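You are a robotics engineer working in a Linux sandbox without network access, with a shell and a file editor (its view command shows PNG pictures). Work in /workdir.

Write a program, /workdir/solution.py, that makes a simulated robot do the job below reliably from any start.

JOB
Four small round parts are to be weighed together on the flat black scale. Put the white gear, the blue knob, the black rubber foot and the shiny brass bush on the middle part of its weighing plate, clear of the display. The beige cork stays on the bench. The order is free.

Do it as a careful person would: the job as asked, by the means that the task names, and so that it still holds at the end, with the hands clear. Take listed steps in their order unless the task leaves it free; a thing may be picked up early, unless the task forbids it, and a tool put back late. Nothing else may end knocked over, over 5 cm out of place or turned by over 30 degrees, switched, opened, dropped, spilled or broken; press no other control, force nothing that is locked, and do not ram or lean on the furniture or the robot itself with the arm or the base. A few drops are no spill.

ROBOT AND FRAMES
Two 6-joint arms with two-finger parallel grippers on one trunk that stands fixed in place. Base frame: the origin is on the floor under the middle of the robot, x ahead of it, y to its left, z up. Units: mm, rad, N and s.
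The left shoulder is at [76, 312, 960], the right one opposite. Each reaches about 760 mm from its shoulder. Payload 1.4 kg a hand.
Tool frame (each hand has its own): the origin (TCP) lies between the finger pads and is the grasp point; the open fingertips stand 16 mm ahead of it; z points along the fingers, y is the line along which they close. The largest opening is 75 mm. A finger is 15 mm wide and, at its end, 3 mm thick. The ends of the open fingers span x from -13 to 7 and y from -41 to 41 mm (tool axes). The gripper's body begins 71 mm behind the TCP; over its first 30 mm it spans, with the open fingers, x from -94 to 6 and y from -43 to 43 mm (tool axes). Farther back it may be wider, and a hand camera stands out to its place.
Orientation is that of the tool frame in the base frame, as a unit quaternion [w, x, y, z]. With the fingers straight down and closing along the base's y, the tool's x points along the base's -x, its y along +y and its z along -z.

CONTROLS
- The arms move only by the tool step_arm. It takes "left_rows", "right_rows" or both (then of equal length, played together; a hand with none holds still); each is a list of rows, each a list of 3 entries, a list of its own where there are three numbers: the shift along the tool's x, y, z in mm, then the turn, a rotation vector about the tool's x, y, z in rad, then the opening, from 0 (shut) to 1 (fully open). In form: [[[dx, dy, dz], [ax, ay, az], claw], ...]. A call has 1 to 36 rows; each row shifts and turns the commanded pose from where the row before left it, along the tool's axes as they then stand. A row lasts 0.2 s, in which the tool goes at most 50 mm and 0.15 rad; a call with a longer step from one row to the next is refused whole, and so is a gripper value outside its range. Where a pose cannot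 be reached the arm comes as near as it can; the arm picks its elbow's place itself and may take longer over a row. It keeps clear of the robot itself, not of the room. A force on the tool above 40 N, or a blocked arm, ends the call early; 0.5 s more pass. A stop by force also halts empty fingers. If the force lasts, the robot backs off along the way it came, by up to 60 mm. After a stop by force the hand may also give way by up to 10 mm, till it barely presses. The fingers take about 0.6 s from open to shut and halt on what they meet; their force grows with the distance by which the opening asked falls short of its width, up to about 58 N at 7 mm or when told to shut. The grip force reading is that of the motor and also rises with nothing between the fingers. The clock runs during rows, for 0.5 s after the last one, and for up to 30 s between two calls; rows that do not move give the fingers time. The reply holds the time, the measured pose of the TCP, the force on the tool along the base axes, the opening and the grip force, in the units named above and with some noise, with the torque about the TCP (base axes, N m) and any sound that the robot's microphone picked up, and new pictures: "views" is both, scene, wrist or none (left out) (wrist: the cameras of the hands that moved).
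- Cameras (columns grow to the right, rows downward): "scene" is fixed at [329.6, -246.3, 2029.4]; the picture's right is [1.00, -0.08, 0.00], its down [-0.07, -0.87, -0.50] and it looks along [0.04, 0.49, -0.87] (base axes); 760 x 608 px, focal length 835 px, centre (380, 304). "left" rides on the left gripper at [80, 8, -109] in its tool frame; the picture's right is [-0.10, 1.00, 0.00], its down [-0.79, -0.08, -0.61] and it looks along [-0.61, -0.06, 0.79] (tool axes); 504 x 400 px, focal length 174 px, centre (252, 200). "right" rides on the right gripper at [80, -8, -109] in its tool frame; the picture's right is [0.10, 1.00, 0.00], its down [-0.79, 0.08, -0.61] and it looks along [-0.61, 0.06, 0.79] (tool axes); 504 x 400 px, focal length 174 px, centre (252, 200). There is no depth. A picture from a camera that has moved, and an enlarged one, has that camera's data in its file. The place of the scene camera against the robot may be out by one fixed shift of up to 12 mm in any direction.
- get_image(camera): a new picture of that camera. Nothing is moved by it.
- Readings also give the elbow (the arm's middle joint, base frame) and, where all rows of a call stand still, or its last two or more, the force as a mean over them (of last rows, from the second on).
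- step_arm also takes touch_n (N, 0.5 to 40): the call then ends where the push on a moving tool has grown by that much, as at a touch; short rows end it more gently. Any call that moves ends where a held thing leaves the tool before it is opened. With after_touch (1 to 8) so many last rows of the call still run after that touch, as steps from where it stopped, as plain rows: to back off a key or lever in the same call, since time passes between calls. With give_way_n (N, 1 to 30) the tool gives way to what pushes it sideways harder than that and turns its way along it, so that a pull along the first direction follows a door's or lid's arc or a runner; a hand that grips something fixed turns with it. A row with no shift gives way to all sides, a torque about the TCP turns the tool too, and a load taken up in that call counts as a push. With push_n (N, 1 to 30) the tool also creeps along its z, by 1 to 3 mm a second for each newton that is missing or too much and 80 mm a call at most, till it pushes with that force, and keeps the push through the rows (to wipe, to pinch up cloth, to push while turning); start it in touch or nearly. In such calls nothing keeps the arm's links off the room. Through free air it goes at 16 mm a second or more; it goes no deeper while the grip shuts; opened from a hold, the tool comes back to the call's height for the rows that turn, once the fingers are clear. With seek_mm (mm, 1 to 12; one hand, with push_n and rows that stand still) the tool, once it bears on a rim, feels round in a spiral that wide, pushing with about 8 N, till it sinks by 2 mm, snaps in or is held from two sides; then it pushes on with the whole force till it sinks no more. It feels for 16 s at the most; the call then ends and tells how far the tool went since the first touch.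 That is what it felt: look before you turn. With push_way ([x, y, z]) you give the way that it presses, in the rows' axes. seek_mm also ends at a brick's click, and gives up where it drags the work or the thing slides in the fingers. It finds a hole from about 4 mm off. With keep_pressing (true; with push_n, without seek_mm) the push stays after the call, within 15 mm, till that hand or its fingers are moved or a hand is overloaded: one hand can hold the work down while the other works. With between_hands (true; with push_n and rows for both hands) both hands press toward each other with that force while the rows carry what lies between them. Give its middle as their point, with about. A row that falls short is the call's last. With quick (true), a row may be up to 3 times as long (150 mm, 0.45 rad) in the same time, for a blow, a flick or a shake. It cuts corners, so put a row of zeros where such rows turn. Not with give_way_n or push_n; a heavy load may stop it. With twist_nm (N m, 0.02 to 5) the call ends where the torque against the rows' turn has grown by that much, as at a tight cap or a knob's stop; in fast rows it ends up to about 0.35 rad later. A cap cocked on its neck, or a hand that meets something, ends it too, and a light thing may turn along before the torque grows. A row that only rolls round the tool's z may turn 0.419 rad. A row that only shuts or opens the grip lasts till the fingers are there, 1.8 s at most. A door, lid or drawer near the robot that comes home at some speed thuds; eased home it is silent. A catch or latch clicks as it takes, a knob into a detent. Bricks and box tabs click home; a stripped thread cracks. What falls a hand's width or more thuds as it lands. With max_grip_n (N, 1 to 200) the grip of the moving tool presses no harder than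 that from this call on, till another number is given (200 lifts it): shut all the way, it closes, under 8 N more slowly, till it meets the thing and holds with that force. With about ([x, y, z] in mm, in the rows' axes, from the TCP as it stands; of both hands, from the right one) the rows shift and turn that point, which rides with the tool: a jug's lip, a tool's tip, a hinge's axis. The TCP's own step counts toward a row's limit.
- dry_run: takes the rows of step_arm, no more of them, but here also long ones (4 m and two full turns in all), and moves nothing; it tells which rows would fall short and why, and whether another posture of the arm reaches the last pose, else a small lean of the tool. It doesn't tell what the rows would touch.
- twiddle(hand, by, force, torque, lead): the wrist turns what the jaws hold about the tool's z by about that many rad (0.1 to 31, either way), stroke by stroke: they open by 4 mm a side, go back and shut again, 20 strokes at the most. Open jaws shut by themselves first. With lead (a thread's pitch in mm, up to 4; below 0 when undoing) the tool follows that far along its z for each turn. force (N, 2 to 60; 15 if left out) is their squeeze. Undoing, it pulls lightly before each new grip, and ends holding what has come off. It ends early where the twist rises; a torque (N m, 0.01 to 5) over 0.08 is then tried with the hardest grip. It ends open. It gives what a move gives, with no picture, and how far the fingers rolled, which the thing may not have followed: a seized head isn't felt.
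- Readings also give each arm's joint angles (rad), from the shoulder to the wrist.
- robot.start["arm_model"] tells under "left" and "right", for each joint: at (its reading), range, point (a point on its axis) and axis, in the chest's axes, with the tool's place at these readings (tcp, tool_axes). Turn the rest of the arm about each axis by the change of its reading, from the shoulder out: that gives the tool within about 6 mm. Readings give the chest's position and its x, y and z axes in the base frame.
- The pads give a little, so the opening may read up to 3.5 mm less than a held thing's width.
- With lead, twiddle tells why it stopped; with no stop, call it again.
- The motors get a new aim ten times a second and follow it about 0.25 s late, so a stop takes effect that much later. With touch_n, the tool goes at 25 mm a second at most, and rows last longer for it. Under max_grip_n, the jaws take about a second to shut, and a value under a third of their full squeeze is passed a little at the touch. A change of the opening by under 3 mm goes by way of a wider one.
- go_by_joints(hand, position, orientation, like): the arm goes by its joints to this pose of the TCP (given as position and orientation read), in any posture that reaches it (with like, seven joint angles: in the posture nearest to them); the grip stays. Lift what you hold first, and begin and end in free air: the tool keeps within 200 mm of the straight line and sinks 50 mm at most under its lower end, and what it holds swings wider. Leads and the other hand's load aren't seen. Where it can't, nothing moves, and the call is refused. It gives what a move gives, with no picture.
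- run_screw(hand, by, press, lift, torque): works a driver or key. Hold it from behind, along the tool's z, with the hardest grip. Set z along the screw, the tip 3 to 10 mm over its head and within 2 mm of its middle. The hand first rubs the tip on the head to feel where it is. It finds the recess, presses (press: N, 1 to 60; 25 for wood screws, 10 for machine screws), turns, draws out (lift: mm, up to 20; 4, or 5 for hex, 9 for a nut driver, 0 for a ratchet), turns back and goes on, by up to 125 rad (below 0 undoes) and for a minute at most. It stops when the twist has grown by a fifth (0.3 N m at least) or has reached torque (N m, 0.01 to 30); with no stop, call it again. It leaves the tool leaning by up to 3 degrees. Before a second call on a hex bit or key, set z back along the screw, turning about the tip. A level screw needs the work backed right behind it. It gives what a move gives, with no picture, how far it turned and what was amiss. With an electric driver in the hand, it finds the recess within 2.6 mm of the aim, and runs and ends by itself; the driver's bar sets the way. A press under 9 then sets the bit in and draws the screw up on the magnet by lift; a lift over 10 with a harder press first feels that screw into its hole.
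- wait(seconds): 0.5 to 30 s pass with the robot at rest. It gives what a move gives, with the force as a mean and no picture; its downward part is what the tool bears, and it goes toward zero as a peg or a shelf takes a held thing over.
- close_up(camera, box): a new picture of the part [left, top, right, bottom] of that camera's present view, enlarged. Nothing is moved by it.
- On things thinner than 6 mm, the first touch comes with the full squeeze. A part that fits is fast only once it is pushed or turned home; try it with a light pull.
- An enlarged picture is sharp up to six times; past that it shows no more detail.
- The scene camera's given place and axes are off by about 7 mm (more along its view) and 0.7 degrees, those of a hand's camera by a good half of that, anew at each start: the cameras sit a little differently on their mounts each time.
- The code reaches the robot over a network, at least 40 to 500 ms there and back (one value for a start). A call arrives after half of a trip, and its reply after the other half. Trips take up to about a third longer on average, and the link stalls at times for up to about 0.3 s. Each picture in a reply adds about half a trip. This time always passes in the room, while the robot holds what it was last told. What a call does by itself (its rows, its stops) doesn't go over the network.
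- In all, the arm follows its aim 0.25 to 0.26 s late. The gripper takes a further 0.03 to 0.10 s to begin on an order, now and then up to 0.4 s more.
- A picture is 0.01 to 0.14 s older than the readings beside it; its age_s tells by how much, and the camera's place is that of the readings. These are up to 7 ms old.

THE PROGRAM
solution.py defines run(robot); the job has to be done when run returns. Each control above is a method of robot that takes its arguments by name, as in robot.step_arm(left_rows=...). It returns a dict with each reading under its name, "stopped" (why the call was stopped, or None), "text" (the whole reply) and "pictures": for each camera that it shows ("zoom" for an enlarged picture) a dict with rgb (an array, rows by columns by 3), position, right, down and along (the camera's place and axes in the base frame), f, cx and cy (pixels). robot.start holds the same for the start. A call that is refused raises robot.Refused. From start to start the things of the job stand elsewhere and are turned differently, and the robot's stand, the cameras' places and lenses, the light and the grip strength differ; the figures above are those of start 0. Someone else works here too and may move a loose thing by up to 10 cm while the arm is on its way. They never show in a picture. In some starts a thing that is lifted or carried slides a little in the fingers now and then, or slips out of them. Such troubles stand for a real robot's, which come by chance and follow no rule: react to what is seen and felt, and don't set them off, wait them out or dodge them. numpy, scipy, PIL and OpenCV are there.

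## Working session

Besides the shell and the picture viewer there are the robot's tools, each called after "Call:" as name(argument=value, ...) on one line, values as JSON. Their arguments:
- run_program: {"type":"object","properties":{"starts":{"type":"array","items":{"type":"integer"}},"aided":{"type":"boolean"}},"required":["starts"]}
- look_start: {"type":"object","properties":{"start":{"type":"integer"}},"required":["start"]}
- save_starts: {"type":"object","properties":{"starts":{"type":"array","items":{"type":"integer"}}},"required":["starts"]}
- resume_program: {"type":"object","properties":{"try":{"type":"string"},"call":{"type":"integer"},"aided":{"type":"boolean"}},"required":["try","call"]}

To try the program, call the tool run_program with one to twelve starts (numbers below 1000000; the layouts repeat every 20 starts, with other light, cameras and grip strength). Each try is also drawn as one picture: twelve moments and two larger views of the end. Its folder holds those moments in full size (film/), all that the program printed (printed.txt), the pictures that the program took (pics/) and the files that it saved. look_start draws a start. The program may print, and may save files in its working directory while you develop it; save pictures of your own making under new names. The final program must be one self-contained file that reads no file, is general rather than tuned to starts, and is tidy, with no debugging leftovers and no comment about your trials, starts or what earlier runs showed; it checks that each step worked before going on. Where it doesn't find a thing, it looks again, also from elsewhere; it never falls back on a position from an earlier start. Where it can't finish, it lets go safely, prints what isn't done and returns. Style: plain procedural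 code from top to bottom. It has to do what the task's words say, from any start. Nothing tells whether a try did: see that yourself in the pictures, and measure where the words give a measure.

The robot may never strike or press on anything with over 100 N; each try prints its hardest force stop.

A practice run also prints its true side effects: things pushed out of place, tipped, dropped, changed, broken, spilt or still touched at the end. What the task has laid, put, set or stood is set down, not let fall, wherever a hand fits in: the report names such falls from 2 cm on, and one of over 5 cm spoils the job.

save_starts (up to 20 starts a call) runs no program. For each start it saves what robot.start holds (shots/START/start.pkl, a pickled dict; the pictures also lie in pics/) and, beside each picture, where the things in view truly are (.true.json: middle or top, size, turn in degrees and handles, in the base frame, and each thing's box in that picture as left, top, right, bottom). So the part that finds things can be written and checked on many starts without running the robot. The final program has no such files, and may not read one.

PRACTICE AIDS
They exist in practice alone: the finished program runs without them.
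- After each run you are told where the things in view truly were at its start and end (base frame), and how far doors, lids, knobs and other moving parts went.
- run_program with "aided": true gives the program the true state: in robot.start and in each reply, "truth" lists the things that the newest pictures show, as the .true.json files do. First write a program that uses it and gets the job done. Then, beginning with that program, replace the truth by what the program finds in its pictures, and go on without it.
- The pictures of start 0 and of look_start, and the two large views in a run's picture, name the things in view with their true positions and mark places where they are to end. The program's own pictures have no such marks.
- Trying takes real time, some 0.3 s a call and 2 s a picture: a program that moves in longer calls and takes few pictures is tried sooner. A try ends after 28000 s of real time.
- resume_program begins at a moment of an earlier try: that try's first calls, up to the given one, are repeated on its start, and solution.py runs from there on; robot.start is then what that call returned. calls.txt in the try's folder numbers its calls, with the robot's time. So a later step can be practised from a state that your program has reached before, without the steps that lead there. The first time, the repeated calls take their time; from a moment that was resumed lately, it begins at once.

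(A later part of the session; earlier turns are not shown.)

Call:
run_program(starts=[410,411,412,413,414,415,416,417,418,419])

```text
start 410: the program ran to its end; ended at 274 s after 149 calls; force stops 0; side effects: none; picture: runs/042_start410/film.png
truly, at the start (base frame, mm): nylon gear middle [382.0, 384.0, 926.0], turned -129.0 degrees; bench scale pan top [578.0, 209.0, 938.0], turned -90.0 degrees; brass bush middle [379.0, 136.0, 929.0], turned -111.0 degrees; control knob middle [624.0, 362.0, 929.0], turned -40.0 degrees; rubber foot middle [348.0, 300.0, 927.0], turned 15.0 degrees; bench scale tare button middle [474.0, 154.0, 939.0], slid to -0.0 (shut 0.0, open 2.0); bench scale middle [560.0, 209.0, 929.0], turned -90.0 degrees; printer start button middle [310.0, 646.0, 967.0], slid to -0.0 (shut 0.0, open 3.0); printer door middle [186.0, 643.0, 1170.0], turned to 0.0 degrees (shut 0.0, open 115.0); cork stopper middle [600.0, 29.0, 931.0], turned -90.0 degrees
truly, at the end (base frame, mm): nylon gear middle [564.0, 235.0, 944.0], turned -178.0 degrees; bench scale pan top [578.0, 209.0, 938.0], turned -90.0 degrees; brass bush middle [624.0, 240.0, 947.0], turned -107.0 degrees; control knob middle [610.0, 187.0, 947.0], turned -59.0 degrees; rubber foot middle [543.0, 183.0, 945.0], turned -1.0 degrees; bench scale tare button middle [474.0, 154.0, 939.0], slid to -0.0 (shut 0.0, open 2.0); bench scale middle [560.0, 209.0, 929.0], turned -90.0 degrees; printer start button middle [310.0, 646.0, 967.0], slid to -0.0 (shut 0.0, open 3.0); printer door middle [186.0, 643.0, 1170.0], turned to 0.0 degrees (shut 0.0, open 115.0)
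truly, parts that move: bench scale tare button slides from 0 (shut) to 2 (open) mm: -0 at the start, -0 to -0 on the way, -0 at the end; printer start button slides from 0 (shut) to 3 (open) mm: -0 at the start, -0 to -0 on the way, -0 at the end; printer door turns from 0 (shut) to 115 (open) degrees: 0 at the start, 0 to 0 on the way, 0 at the end; printer heater dial turns from 0 (shut) to 90 (open) degrees: 0 at the start, 0 to 0 on the way, 0 at the end
The gear is 26 mm within the middle of the plate.
The knob is 23 mm within the middle of the plate.
The foot is 19 mm within the middle of the plate.
The bush is 15 mm within the middle of the plate.

start 411: the program ran to its end; ended at 360 s after 187 calls; force stops 0; side effects: none; picture: runs/042_start411/film.png
truly, at the start (base frame, mm): nylon gear middle [424.0, 186.0, 926.0], turned -132.0 degrees; bench scale pan top [578.0, -23.0, 938.0], turned -90.0 degrees; brass bush middle [449.0, -165.0, 929.0], turned 73.0 degrees; control knob middle [677.0, 144.0, 929.0], turned -12.0 degrees; rubber foot middle [369.0, 106.0, 927.0], turned -132.0 degrees; bench scale middle [560.0, -23.0, 929.0], turned -90.0 degrees; bench scale tare button middle [474.0, -78.0, 939.0], slid to -0.0 (shut 0.0, open 2.0)
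truly, at the end (base frame, mm): nylon gear middle [602.0, 6.0, 944.0], turned -158.0 degrees; bench scale pan top [578.0, -23.0, 938.0], turned -90.0 degrees; brass bush middle [613.0, -55.0, 947.0], turned 70.0 degrees; control knob middle [547.0, 13.0, 947.0], turned -29.0 degrees; rubber foot middle [552.0, -47.0, 945.0], turned -159.0 degrees; bench scale tare button middle [474.0, -78.0, 939.0], slid to -0.0 (shut 0.0, open 2.0); cork stopper middle [600.0, -203.0, 931.0], turned -90.0 degrees; bench scale middle [560.0, -23.0, 929.0], turned -90.0 degrees
truly, parts that move: bench scale tare button slides from 0 (shut) to 2 (open) mm: -0 at the start, -0 to -0 on the way, -0 at the end
The gear is 22 mm within the middle of the plate.
The knob is 19 mm within the middle of the plate.
The foot is 29 mm within the middle of the plate.
The bush is 25 mm within the middle of the plate.

start 412: the program ran to its end; ended at 349 s after 176 calls; force stops 0; side effects: none; picture: runs/042_start412/film.png
truly, at the start (base frame, mm): nylon gear middle [409.0, 452.0, 926.0], turned 33.0 degrees; bench scale pan top [578.0, 190.0, 938.0], turned -90.0 degrees; brass bush middle [340.0, 129.0, 929.0], turned 125.0 degrees; control knob middle [689.0, 494.0, 929.0], turned 17.0 degrees; rubber foot middle [519.0, 331.0, 927.0], turned 49.0 degrees; printer door middle [186.0, 843.0, 1170.0], turned to 0.0 degrees (shut 0.0, open 115.0); printer start button middle [310.0, 846.0, 967.0], slid to -0.0 (shut 0.0, open 3.0)
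truly, at the end (base frame, mm): nylon gear middle [562.0, 220.0, 944.0], turned -9.0 degrees; bench scale pan top [578.0, 190.0, 938.0], turned -90.0 degrees; brass bush middle [555.0, 153.0, 947.0], turned 141.0 degrees; control knob middle [610.0, 160.0, 947.0], turned -2.0 degrees; rubber foot middle [614.0, 221.0, 945.0], turned 51.0 degrees; bench scale tare button middle [474.0, 135.0, 939.0], slid to -0.0 (shut 0.0, open 2.0); bench scale middle [560.0, 190.0, 929.0], turned -90.0 degrees
truly, parts that move: printer door turns from 0 (shut) to 115 (open) degrees: 0 at the start, 0 to 0 on the way, 0 at the end; printer start button slides from 0 (shut) to 3 (open) mm: -0 at the start, -0 to -0 on the way, -0 at the end; bench scale tare button slides from 0 (shut) to 2 (open) mm: -0 at the start, -0 to -0 on the way, -0 at the end
The gear is 23 mm within the middle of the plate.
The knob is 22 mm within the middle of the plate.
The foot is 19 mm within the middle of the plate.
The bush is 22 mm within the middle of the plate.

start 413: the program ran to its end; ended at 489 s after 197 calls; force stops 0; side effects: none; picture: runs/042_start413/film.png
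truly, at the start (base frame, mm): nylon gear middle [292.0, 643.0, 926.0], turned -37.0 degrees; bench scale pan top [511.0, 589.0, 938.0], turned -45.0 degrees; brass bush middle [432.0, 339.0, 929.0], turned -53.0 degrees; control knob middle [426.0, 881.0, 929.0], turned 91.0 degrees; rubber foot middle [296.0, 535.0, 927.0], turned -149.0 degrees; printer start button middle [-96.0, 817.0, 967.0], slid to -0.0 (shut 0.0, open 3.0); printer heater dial middle [-276.0, 630.0, 956.0], turned to 0.0 degrees (shut 0.0, open 90.0); bench scale tare button middle [477.0, 477.0, 939.0], slid to -0.0 (shut 0.0, open 2.0); bench scale middle [499.0, 576.0, 929.0], turned -45.0 degrees; printer door middle [-182.0, 728.0, 1170.0], turned to 0.0 degrees (shut 0.0, open 115.0)
truly, at the end (base frame, mm): nylon gear middle [478.0, 593.0, 944.0], turned -57.0 degrees; bench scale pan top [511.0, 589.0, 938.0], turned -45.0 degrees; brass bush middle [508.0, 547.0, 947.0], turned -29.0 degrees; control knob middle [551.0, 594.0, 947.0], turned 65.0 degrees; rubber foot middle [515.0, 642.0, 945.0], turned -158.0 degrees; bench scale tare button middle [477.0, 477.0, 939.0], slid to -0.0 (shut 0.0, open 2.0); bench scale middle [499.0, 576.0, 929.0], turned -45.0 degrees
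truly, parts that move: printer start button slides from 0 (shut) to 3 (open) mm: -0 at the start, -0 to -0 on the way, -0 at the end; printer heater dial turns from 0 (shut) to 90 (open) degrees: 0 at the start, 0 to 0 on the way, 0 at the end; bench scale tare button slides from 0 (shut) to 2 (open) mm: -0 at the start, -0 to -0 on the way, -0 at the end; printer door turns from 0 (shut) to 115 (open) degrees: 0 at the start, 0 to 0 on the way, 0 at the end
The gear is 26 mm within the middle of the plate.
The knob is 23 mm within the middle of the plate.
The foot is 16 mm within the middle of the plate.
The bush is 27 mm within the middle of the plate.

start 414: the program ran to its end; ended at 429 s after 214 calls; force stops 0; side effects: none; picture: runs/042_start414/film.png
truly, at the start (base frame, mm): nylon gear middle [558.0, 303.0, 926.0], turned 36.0 degrees; bench scale pan top [678.0, -10.0, 938.0], turned -90.0 degrees; brass bush middle [518.0, -100.0, 929.0], turned 148.0 degrees; control knob middle [820.0, 299.0, 929.0], turned 3.0 degrees; rubber foot middle [446.0, -19.0, 927.0], turned 123.0 degrees; bench scale tare button middle [574.0, -65.0, 939.0], slid to -0.0 (shut 0.0, open 2.0); printer start button middle [410.0, 646.0, 967.0], slid to -0.0 (shut 0.0, open 3.0); cork stopper middle [700.0, -190.0, 931.0], turned -90.0 degrees; printer door middle [286.0, 643.0, 1170.0], turned to 0.0 degrees (shut 0.0, open 115.0)
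truly, at the end (base frame, mm): nylon gear middle [649.0, 23.0, 944.0], turned 12.0 degrees; bench scale pan top [678.0, -10.0, 938.0], turned -90.0 degrees; brass bush middle [638.0, -55.0, 947.0], turned 150.0 degrees; control knob middle [633.0, -20.0, 947.0], turned -16.0 degrees; rubber foot middle [678.0, -42.0, 945.0], turned 124.0 degrees; printer door middle [286.0, 643.0, 1170.0], turned to 0.0 degrees (shut 0.0, open 115.0); printer start button middle [410.0, 646.0, 967.0], slid to -0.0 (shut 0.0, open 3.0); bench scale tare button middle [574.0, -65.0, 939.0], slid to -0.0 (shut 0.0, open 2.0)
truly, parts that move: bench scale tare button slides from 0 (shut) to 2 (open) mm: -0 at the start, -0 to -0 on the way, -0 at the end; printer start button slides from 0 (shut) to 3 (open) mm: -0 at the start, -0 to -0 on the way, -0 at the end; printer door turns from 0 (shut) to 115 (open) degrees: 0 at the start, 0 to 0 on the way, 0 at the end
The gear is 18 mm within the middle of the plate.
The knob is 7 mm within the middle of the plate.
The foot is 23 mm within the middle of the plate.
The bush is 17 mm within the middle of the plate.

start 415: the program ran to its end; ended at 306 s after 156 calls; force stops 0; side effects: none; picture: runs/042_start415/film.png
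truly, at the start (base frame, mm): nylon gear middle [446.0, 337.0, 926.0], turned -120.0 degrees; bench scale pan top [578.0, -19.0, 938.0], turned -90.0 degrees; brass bush middle [341.0, -153.0, 929.0], turned -6.0 degrees; control knob middle [684.0, 288.0, 929.0], turned -43.0 degrees; rubber foot middle [540.0, 140.0, 927.0], turned 165.0 degrees; printer start button middle [310.0, 646.0, 967.0], slid to -0.0 (shut 0.0, open 3.0); printer door middle [186.0, 643.0, 1170.0], turned to 0.0 degrees (shut 0.0, open 115.0); printer heater dial middle [50.0, 641.0, 956.0], turned to 0.0 degrees (shut 0.0, open 90.0); filament printer middle [219.0, 840.0, 1171.0], turned 0.0 degrees; build plate middle [180.0, 851.0, 1018.0], slid to -0.0 (shut 0.0, open 200.0); filament spool middle [407.0, 870.0, 1184.0], turned 0.0 degrees
truly, at the end (base frame, mm): nylon gear middle [613.0, 6.0, 944.0], turned -154.0 degrees; bench scale pan top [578.0, -19.0, 938.0], turned -90.0 degrees; brass bush middle [617.0, -50.0, 947.0], turned -25.0 degrees; control knob middle [550.0, -47.0, 947.0], turned -77.0 degrees; rubber foot middle [549.0, 11.0, 945.0], turned 152.0 degrees; bench scale tare button middle [474.0, -74.0, 939.0], slid to -0.0 (shut 0.0, open 2.0); printer start button middle [310.0, 646.0, 967.0], slid to -0.0 (shut 0.0, open 3.0); printer door middle [186.0, 643.0, 1170.0], turned to 0.0 degrees (shut 0.0, open 115.0); cork stopper middle [600.0, -199.0, 931.0], turned -90.0 degrees; printer heater dial middle [50.0, 641.0, 956.0], turned to 0.0 degrees (shut 0.0, open 90.0); bench scale middle [560.0, -19.0, 929.0], turned -90.0 degrees
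truly, parts that move: printer start button slides from 0 (shut) to 3 (open) mm: -0 at the start, -0 to -0 on the way, -0 at the end; printer door turns from 0 (shut) to 115 (open) degrees: 0 at the start, 0 to 0 on the way, 0 at the end; printer heater dial turns from 0 (shut) to 90 (open) degrees: 0 at the start, 0 to 0 on the way, 0 at the end; build plate slides from 0 (shut) to 200 (open) mm: -0 at the start, -0 to -0 on the way, -0 at the end; bench scale tare button slides from 0 (shut) to 2 (open) mm: -0 at the start, -0 to -0 on the way, -0 at the end; controller power button slides from 0 (shut) to 3 (open) mm: -0 at the start, -0 to -0 on the way, -0 at the end
The gear is 18 mm within the middle of the plate.
The knob is 25 mm within the middle of the plate.
The foot is 24 mm within the middle of the plate.
The bush is 23 mm within the middle of the plate.

start 416: the program ran to its end; ended at 367 s after 184 calls; force stops 0; side effects: none; picture: runs/042_start416/film.png
truly, at the start (base frame, mm): nylon gear middle [620.0, 431.0, 926.0], turned -3.0 degrees; bench scale pan top [613.0, 130.0, 938.0], turned -90.0 degrees; brass bush middle [440.0, 39.0, 929.0], turned 69.0 degrees; control knob middle [782.0, 322.0, 929.0], turned 96.0 degrees; rubber foot middle [366.0, 338.0, 927.0], turned -57.0 degrees; bench scale tare button middle [509.0, 75.0, 939.0], slid to -0.0 (shut 0.0, open 2.0); bench scale middle [595.0, 130.0, 929.0], turned -90.0 degrees; printer start button middle [310.0, 646.0, 967.0], slid to -0.0 (shut 0.0, open 3.0); printer door middle [186.0, 643.0, 1170.0], turned to 0.0 degrees (shut 0.0, open 115.0)
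truly, at the end (base frame, mm): nylon gear middle [639.0, 106.0, 944.0], turned -35.0 degrees; bench scale pan top [613.0, 130.0, 938.0], turned -90.0 degrees; brass bush middle [588.0, 96.0, 947.0], turned 81.0 degrees; control knob middle [593.0, 156.0, 947.0], turned 78.0 degrees; rubber foot middle [647.0, 167.0, 945.0], turned -78.0 degrees; printer start button middle [310.0, 646.0, 967.0], slid to -0.0 (shut 0.0, open 3.0); bench scale tare button middle [509.0, 75.0, 939.0], slid to -0.0 (shut 0.0, open 2.0); printer door middle [186.0, 643.0, 1170.0], turned to 0.0 degrees (shut 0.0, open 115.0); bench scale middle [595.0, 130.0, 929.0], turned -90.0 degrees
truly, parts that move: bench scale tare button slides from 0 (shut) to 2 (open) mm: -0 at the start, -0 to -0 on the way, -0 at the end; printer start button slides from 0 (shut) to 3 (open) mm: -0 at the start, -0 to -0 on the way, -0 at the end; printer door turns from 0 (shut) to 115 (open) degrees: 0 at the start, 0 to 0 on the way, 0 at the end; dial turns from 0 (shut) to 355 (open) degrees: 0 at the start, 0 to 0 on the way, 0 at the end
The gear is 26 mm within the middle of the plate.
The knob is 29 mm within the middle of the plate.
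The foot is 17 mm within the middle of the plate.
The bush is 26 mm within the middle of the plate.

start 417: the program ran to its end; ended at 473 s after 209 calls; force stops 0; side effects: none; picture: runs/042_start417/film.png
truly, at the start (base frame, mm): nylon gear middle [494.0, 390.0, 926.0], turned -77.0 degrees; bench scale pan top [678.0, 163.0, 938.0], turned -90.0 degrees; brass bush middle [467.0, 21.0, 929.0], turned -126.0 degrees; control knob middle [706.0, 318.0, 929.0], turned 130.0 degrees; rubber foot middle [604.0, 312.0, 927.0], turned 28.0 degrees; printer door middle [286.0, 743.0, 1170.0], turned to 0.0 degrees (shut 0.0, open 115.0); printer start button middle [410.0, 746.0, 967.0], slid to -0.0 (shut 0.0, open 3.0); build plate middle [280.0, 951.0, 1018.0], slid to -0.0 (shut 0.0, open 200.0); filament printer middle [319.0, 940.0, 1171.0], turned 0.0 degrees
truly, at the end (base frame, mm): nylon gear middle [686.0, 146.0, 944.0], turned -89.0 degrees; bench scale pan top [678.0, 163.0, 938.0], turned -90.0 degrees; brass bush middle [644.0, 121.0, 947.0], turned -106.0 degrees; control knob middle [646.0, 198.0, 947.0], turned 119.0 degrees; rubber foot middle [692.0, 198.0, 945.0], turned 19.0 degrees; bench scale tare button middle [574.0, 108.0, 939.0], slid to -0.0 (shut 0.0, open 2.0); bench scale middle [660.0, 163.0, 929.0], turned -90.0 degrees
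truly, parts that move: printer door turns from 0 (shut) to 115 (open) degrees: 0 at the start, 0 to 0 on the way, 0 at the end; printer start button slides from 0 (shut) to 3 (open) mm: -0 at the start, -0 to -0 on the way, -0 at the end; build plate slides from 0 (shut) to 200 (open) mm: -0 at the start, -0 to -0 on the way, -0 at the end; bench scale tare button slides from 0 (shut) to 2 (open) mm: -0 at the start, -0 to -0 on the way, -0 at the end; printer heater dial turns from 0 (shut) to 90 (open) degrees: 0 at the start, 0 to 0 on the way, 0 at the end
The gear is 34 mm within the middle of the plate.
The knob is 20 mm within the middle of the plate.
The foot is 18 mm within the middle of the plate.
The bush is 18 mm within the middle of the plate.

start 418: the program ran to its end; ended at 327 s after 154 calls; force stops 0; side effects: none; picture: runs/042_start418/film.png
truly, at the start (base frame, mm): nylon gear middle [385.0, 274.0, 926.0], turned 159.0 degrees; bench scale pan top [578.0, 153.0, 938.0], turned -90.0 degrees; brass bush middle [396.0, 155.0, 929.0], turned 147.0 degrees; control knob middle [629.0, 468.0, 929.0], turned -1.0 degrees; rubber foot middle [394.0, 329.0, 927.0], turned 35.0 degrees; bench scale tare button middle [474.0, 98.0, 939.0], slid to -0.0 (shut 0.0, open 2.0); bench scale middle [560.0, 153.0, 929.0], turned -90.0 degrees; cork stopper middle [600.0, -27.0, 931.0], turned -90.0 degrees
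truly, at the end (base frame, mm): nylon gear middle [552.0, 177.0, 944.0], turned 122.0 degrees; bench scale pan top [578.0, 153.0, 938.0], turned -90.0 degrees; brass bush middle [618.0, 181.0, 947.0], turned 144.0 degrees; control knob middle [606.0, 138.0, 947.0], turned -35.0 degrees; rubber foot middle [547.0, 126.0, 945.0], turned -34.0 degrees; bench scale tare button middle [474.0, 98.0, 939.0], slid to -0.0 (shut 0.0, open 2.0); bench scale middle [560.0, 153.0, 929.0], turned -90.0 degrees
truly, parts that move: bench scale tare button slides from 0 (shut) to 2 (open) mm: -0 at the start, -0 to -0 on the way, -0 at the end
The gear is 26 mm within the middle of the plate.
The knob is 26 mm within the middle of the plate.
The foot is 23 mm within the middle of the plate.
The bush is 22 mm within the middle of the plate.

start 419: the program ran to its end; ended at 367 s after 182 calls; force stops 0; side effects: none; picture: runs/042_start419/film.png
truly, at the start (base frame, mm): nylon gear middle [528.0, 281.0, 926.0], turned 104.0 degrees; bench scale pan top [578.0, -53.0, 938.0], turned -90.0 degrees; brass bush middle [369.0, -94.0, 929.0], turned -27.0 degrees; control knob middle [742.0, 234.0, 929.0], turned -37.0 degrees; rubber foot middle [394.0, 181.0, 927.0], turned 66.0 degrees; printer start button middle [310.0, 646.0, 967.0], slid to -0.0 (shut 0.0, open 3.0); printer door middle [186.0, 643.0, 1170.0], turned to 0.0 degrees (shut 0.0, open 115.0); bench scale tare button middle [474.0, -108.0, 939.0], slid to -0.0 (shut 0.0, open 2.0); bench scale middle [560.0, -53.0, 929.0], turned -90.0 degrees; cork stopper middle [600.0, -233.0, 931.0], turned -90.0 degrees
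truly, at the end (base frame, mm): nylon gear middle [609.0, -15.0, 944.0], turned 61.0 degrees; bench scale pan top [578.0, -53.0, 938.0], turned -90.0 degrees; brass bush middle [550.0, -83.0, 947.0], turned -39.0 degrees; control knob middle [553.0, -22.0, 947.0], turned -64.0 degrees; rubber foot middle [606.0, -80.0, 945.0], turned 32.0 degrees; bench scale tare button middle [474.0, -108.0, 939.0], slid to -0.0 (shut 0.0, open 2.0); printer start button middle [310.0, 646.0, 967.0], slid to -0.0 (shut 0.0, open 3.0); cork stopper middle [600.0, -233.0, 931.0], turned -90.0 degrees; printer door middle [186.0, 643.0, 1170.0], turned to 0.0 degrees (shut 0.0, open 115.0); bench scale middle [560.0, -53.0, 929.0], turned -90.0 degrees
truly, parts that move: printer start button slides from 0 (shut) to 3 (open) mm: -0 at the start, -0 to -0 on the way, -0 at the end; printer door turns from 0 (shut) to 115 (open) degrees: 0 at the start, 0 to 0 on the way, 0 at the end; bench scale tare button slides from 0 (shut) to 2 (open) mm: -0 at the start, -0 to -0 on the way, -0 at the end; front case latch turns from 0 (shut) to 80 (open) degrees: 0 at the start, 0 to 0 on the way, 0 at the end
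The gear is 12 mm within the middle of the plate.
The knob is 24 mm within the middle of the plate.
The foot is 26 mm within the middle of the plate.
The bush is 31 mm within the middle of the plate.
```

```bash
cd /workdir && python3 - <<'E'
import numpy as np
R=dict(gear=19,bush=9.2,knob=15.6,foot=15.2)
D={
410:((578,209,-90),[(564,235),(624,240),(610,187),(543,183)]),
411:((578,-23,-90),[(602,6),(613,-55),(547,13),(552,-47)]),
412:((578,190,-90),[(562,220),(555,153),(610,160),(614,221)]),
413:((511,589,-45),[(478,593),(508,547),(551,594),(515,642)]),
414:((678,-10,-90),[(649,23),(638,-55),(633,-20),(678,-42)]),
415:((578,-19,-90),[(613,6),(617,-50),(550,-47),(549,11)]),
416:((613,130,-90),[(639,106),(588,96),(593,156),(647,167)]),
417:((678,163,-90),[(686,146),(644,121),(646,198),(692,198)]),
418:((578,153,-90),[(552,177),(618,181),(606,138),(547,126)]),
419:((578,-53,-90),[(609,-15),(550,-83),(553,-22),(606,-80)]),
}
for s,((x,y,t),ps) in D.items():
    a=np.radians(t+90); c,sn=np.cos(a),np.sin(a)
    out=[]
    for n,p in zip(R,ps):
        d=np.array(p)-[x,y]; u=c*d[0]+sn*d[1]; v=-sn*d[0]+c*d[1]
        out.append(f"{n} ({u:+.0f},{v:+.0f}) m={70-max(abs(u),abs(v))-R[n]:.0f}")
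    print(s,*out,sep='  ')
E
for d in runs/042_start41*; do echo $d $(wc -l < $d/printed.txt); done; grep -nE "open\(|pickle|truth|imwrite|\.save\(|TODO|debug" solution.py; python3 -m pyflakes solution.py 2>&1 | head
```

```text
410  gear (-14,+26) m=25  bush (+46,+31) m=15  knob (+32,-22) m=22  foot (-35,-26) m=20
411  gear (+24,+29) m=22  bush (+35,-32) m=26  knob (-31,+36) m=18  foot (-26,-24) m=29
412  gear (-16,+30) m=21  bush (-23,-37) m=24  knob (+32,-30) m=22  foot (+36,+31) m=19
413  gear (-21,+26) m=25  bush (-32,-28) m=29  knob (+32,-25) m=23  foot (+40,+35) m=14
414  gear (-29,+33) m=18  bush (-40,-45) m=16  knob (-45,-10) m=9  foot (+0,-32) m=23
415  gear (+35,+25) m=16  bush (+39,-31) m=22  knob (-28,-28) m=26  foot (-29,+30) m=25
416  gear (+26,-24) m=25  bush (-25,-34) m=27  knob (-20,+26) m=28  foot (+34,+37) m=18
417  gear (+8,-17) m=34  bush (-34,-42) m=19  knob (-32,+35) m=19  foot (+14,+35) m=20
418  gear (-26,+24) m=25  bush (+40,+28) m=21  knob (+28,-15) m=26  foot (-31,-27) m=24
419  gear (+31,+38) m=13  bush (-28,-30) m=31  knob (-25,+31) m=23  foot (+28,-27) m=27
runs/042_start410 4
runs/042_start411 4
runs/042_start412 4
runs/042_start413 4
runs/042_start414 4
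runs/042_start415 4
runs/042_start416 4
runs/042_start417 4
runs/042_start418 4
runs/042_start419 4
python3.13: No module named pyflakes
```

View /workdir/runs/042_start414/film.png

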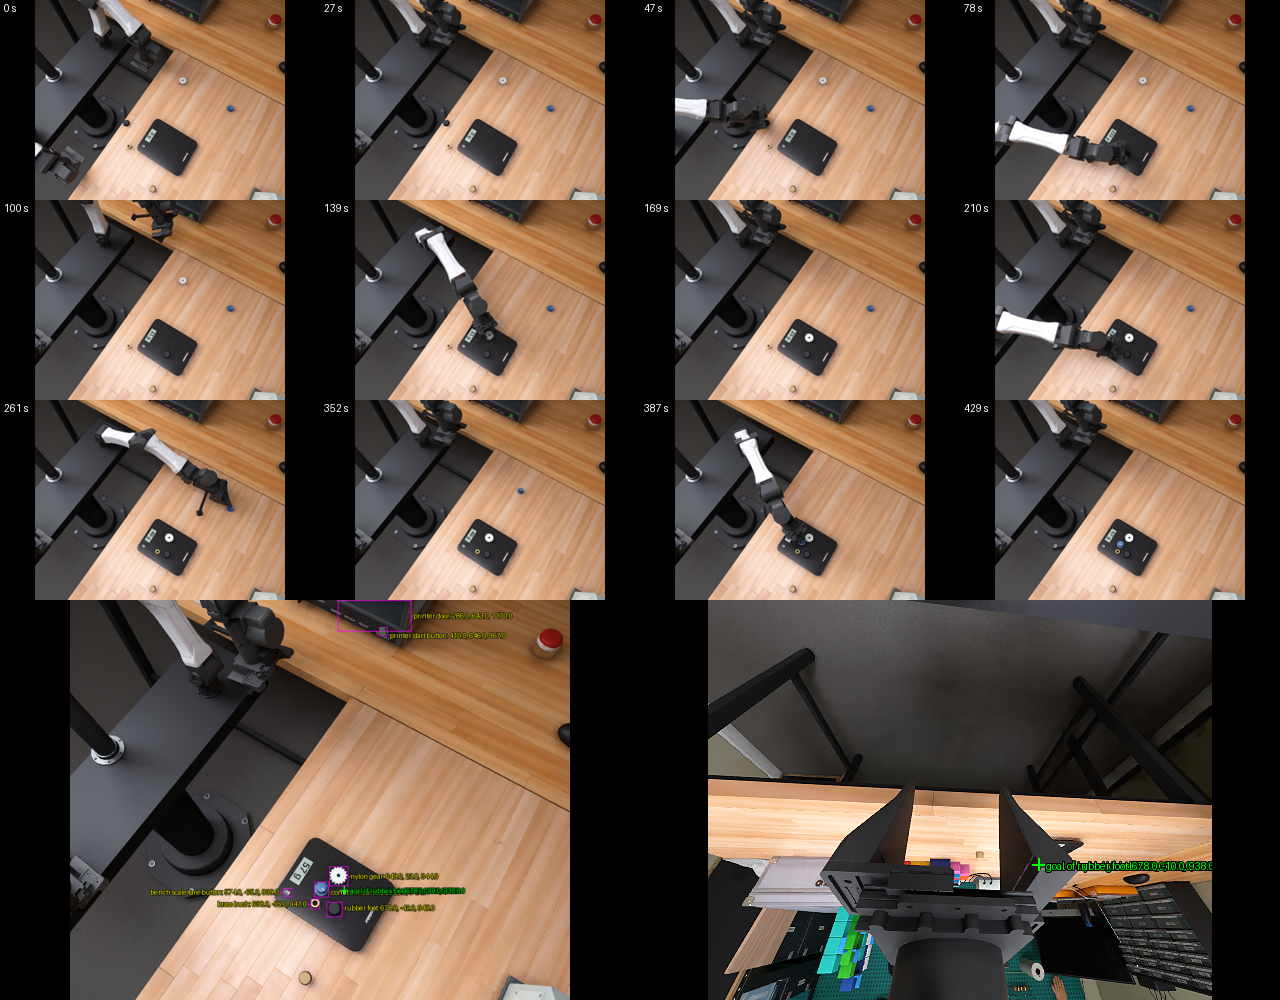

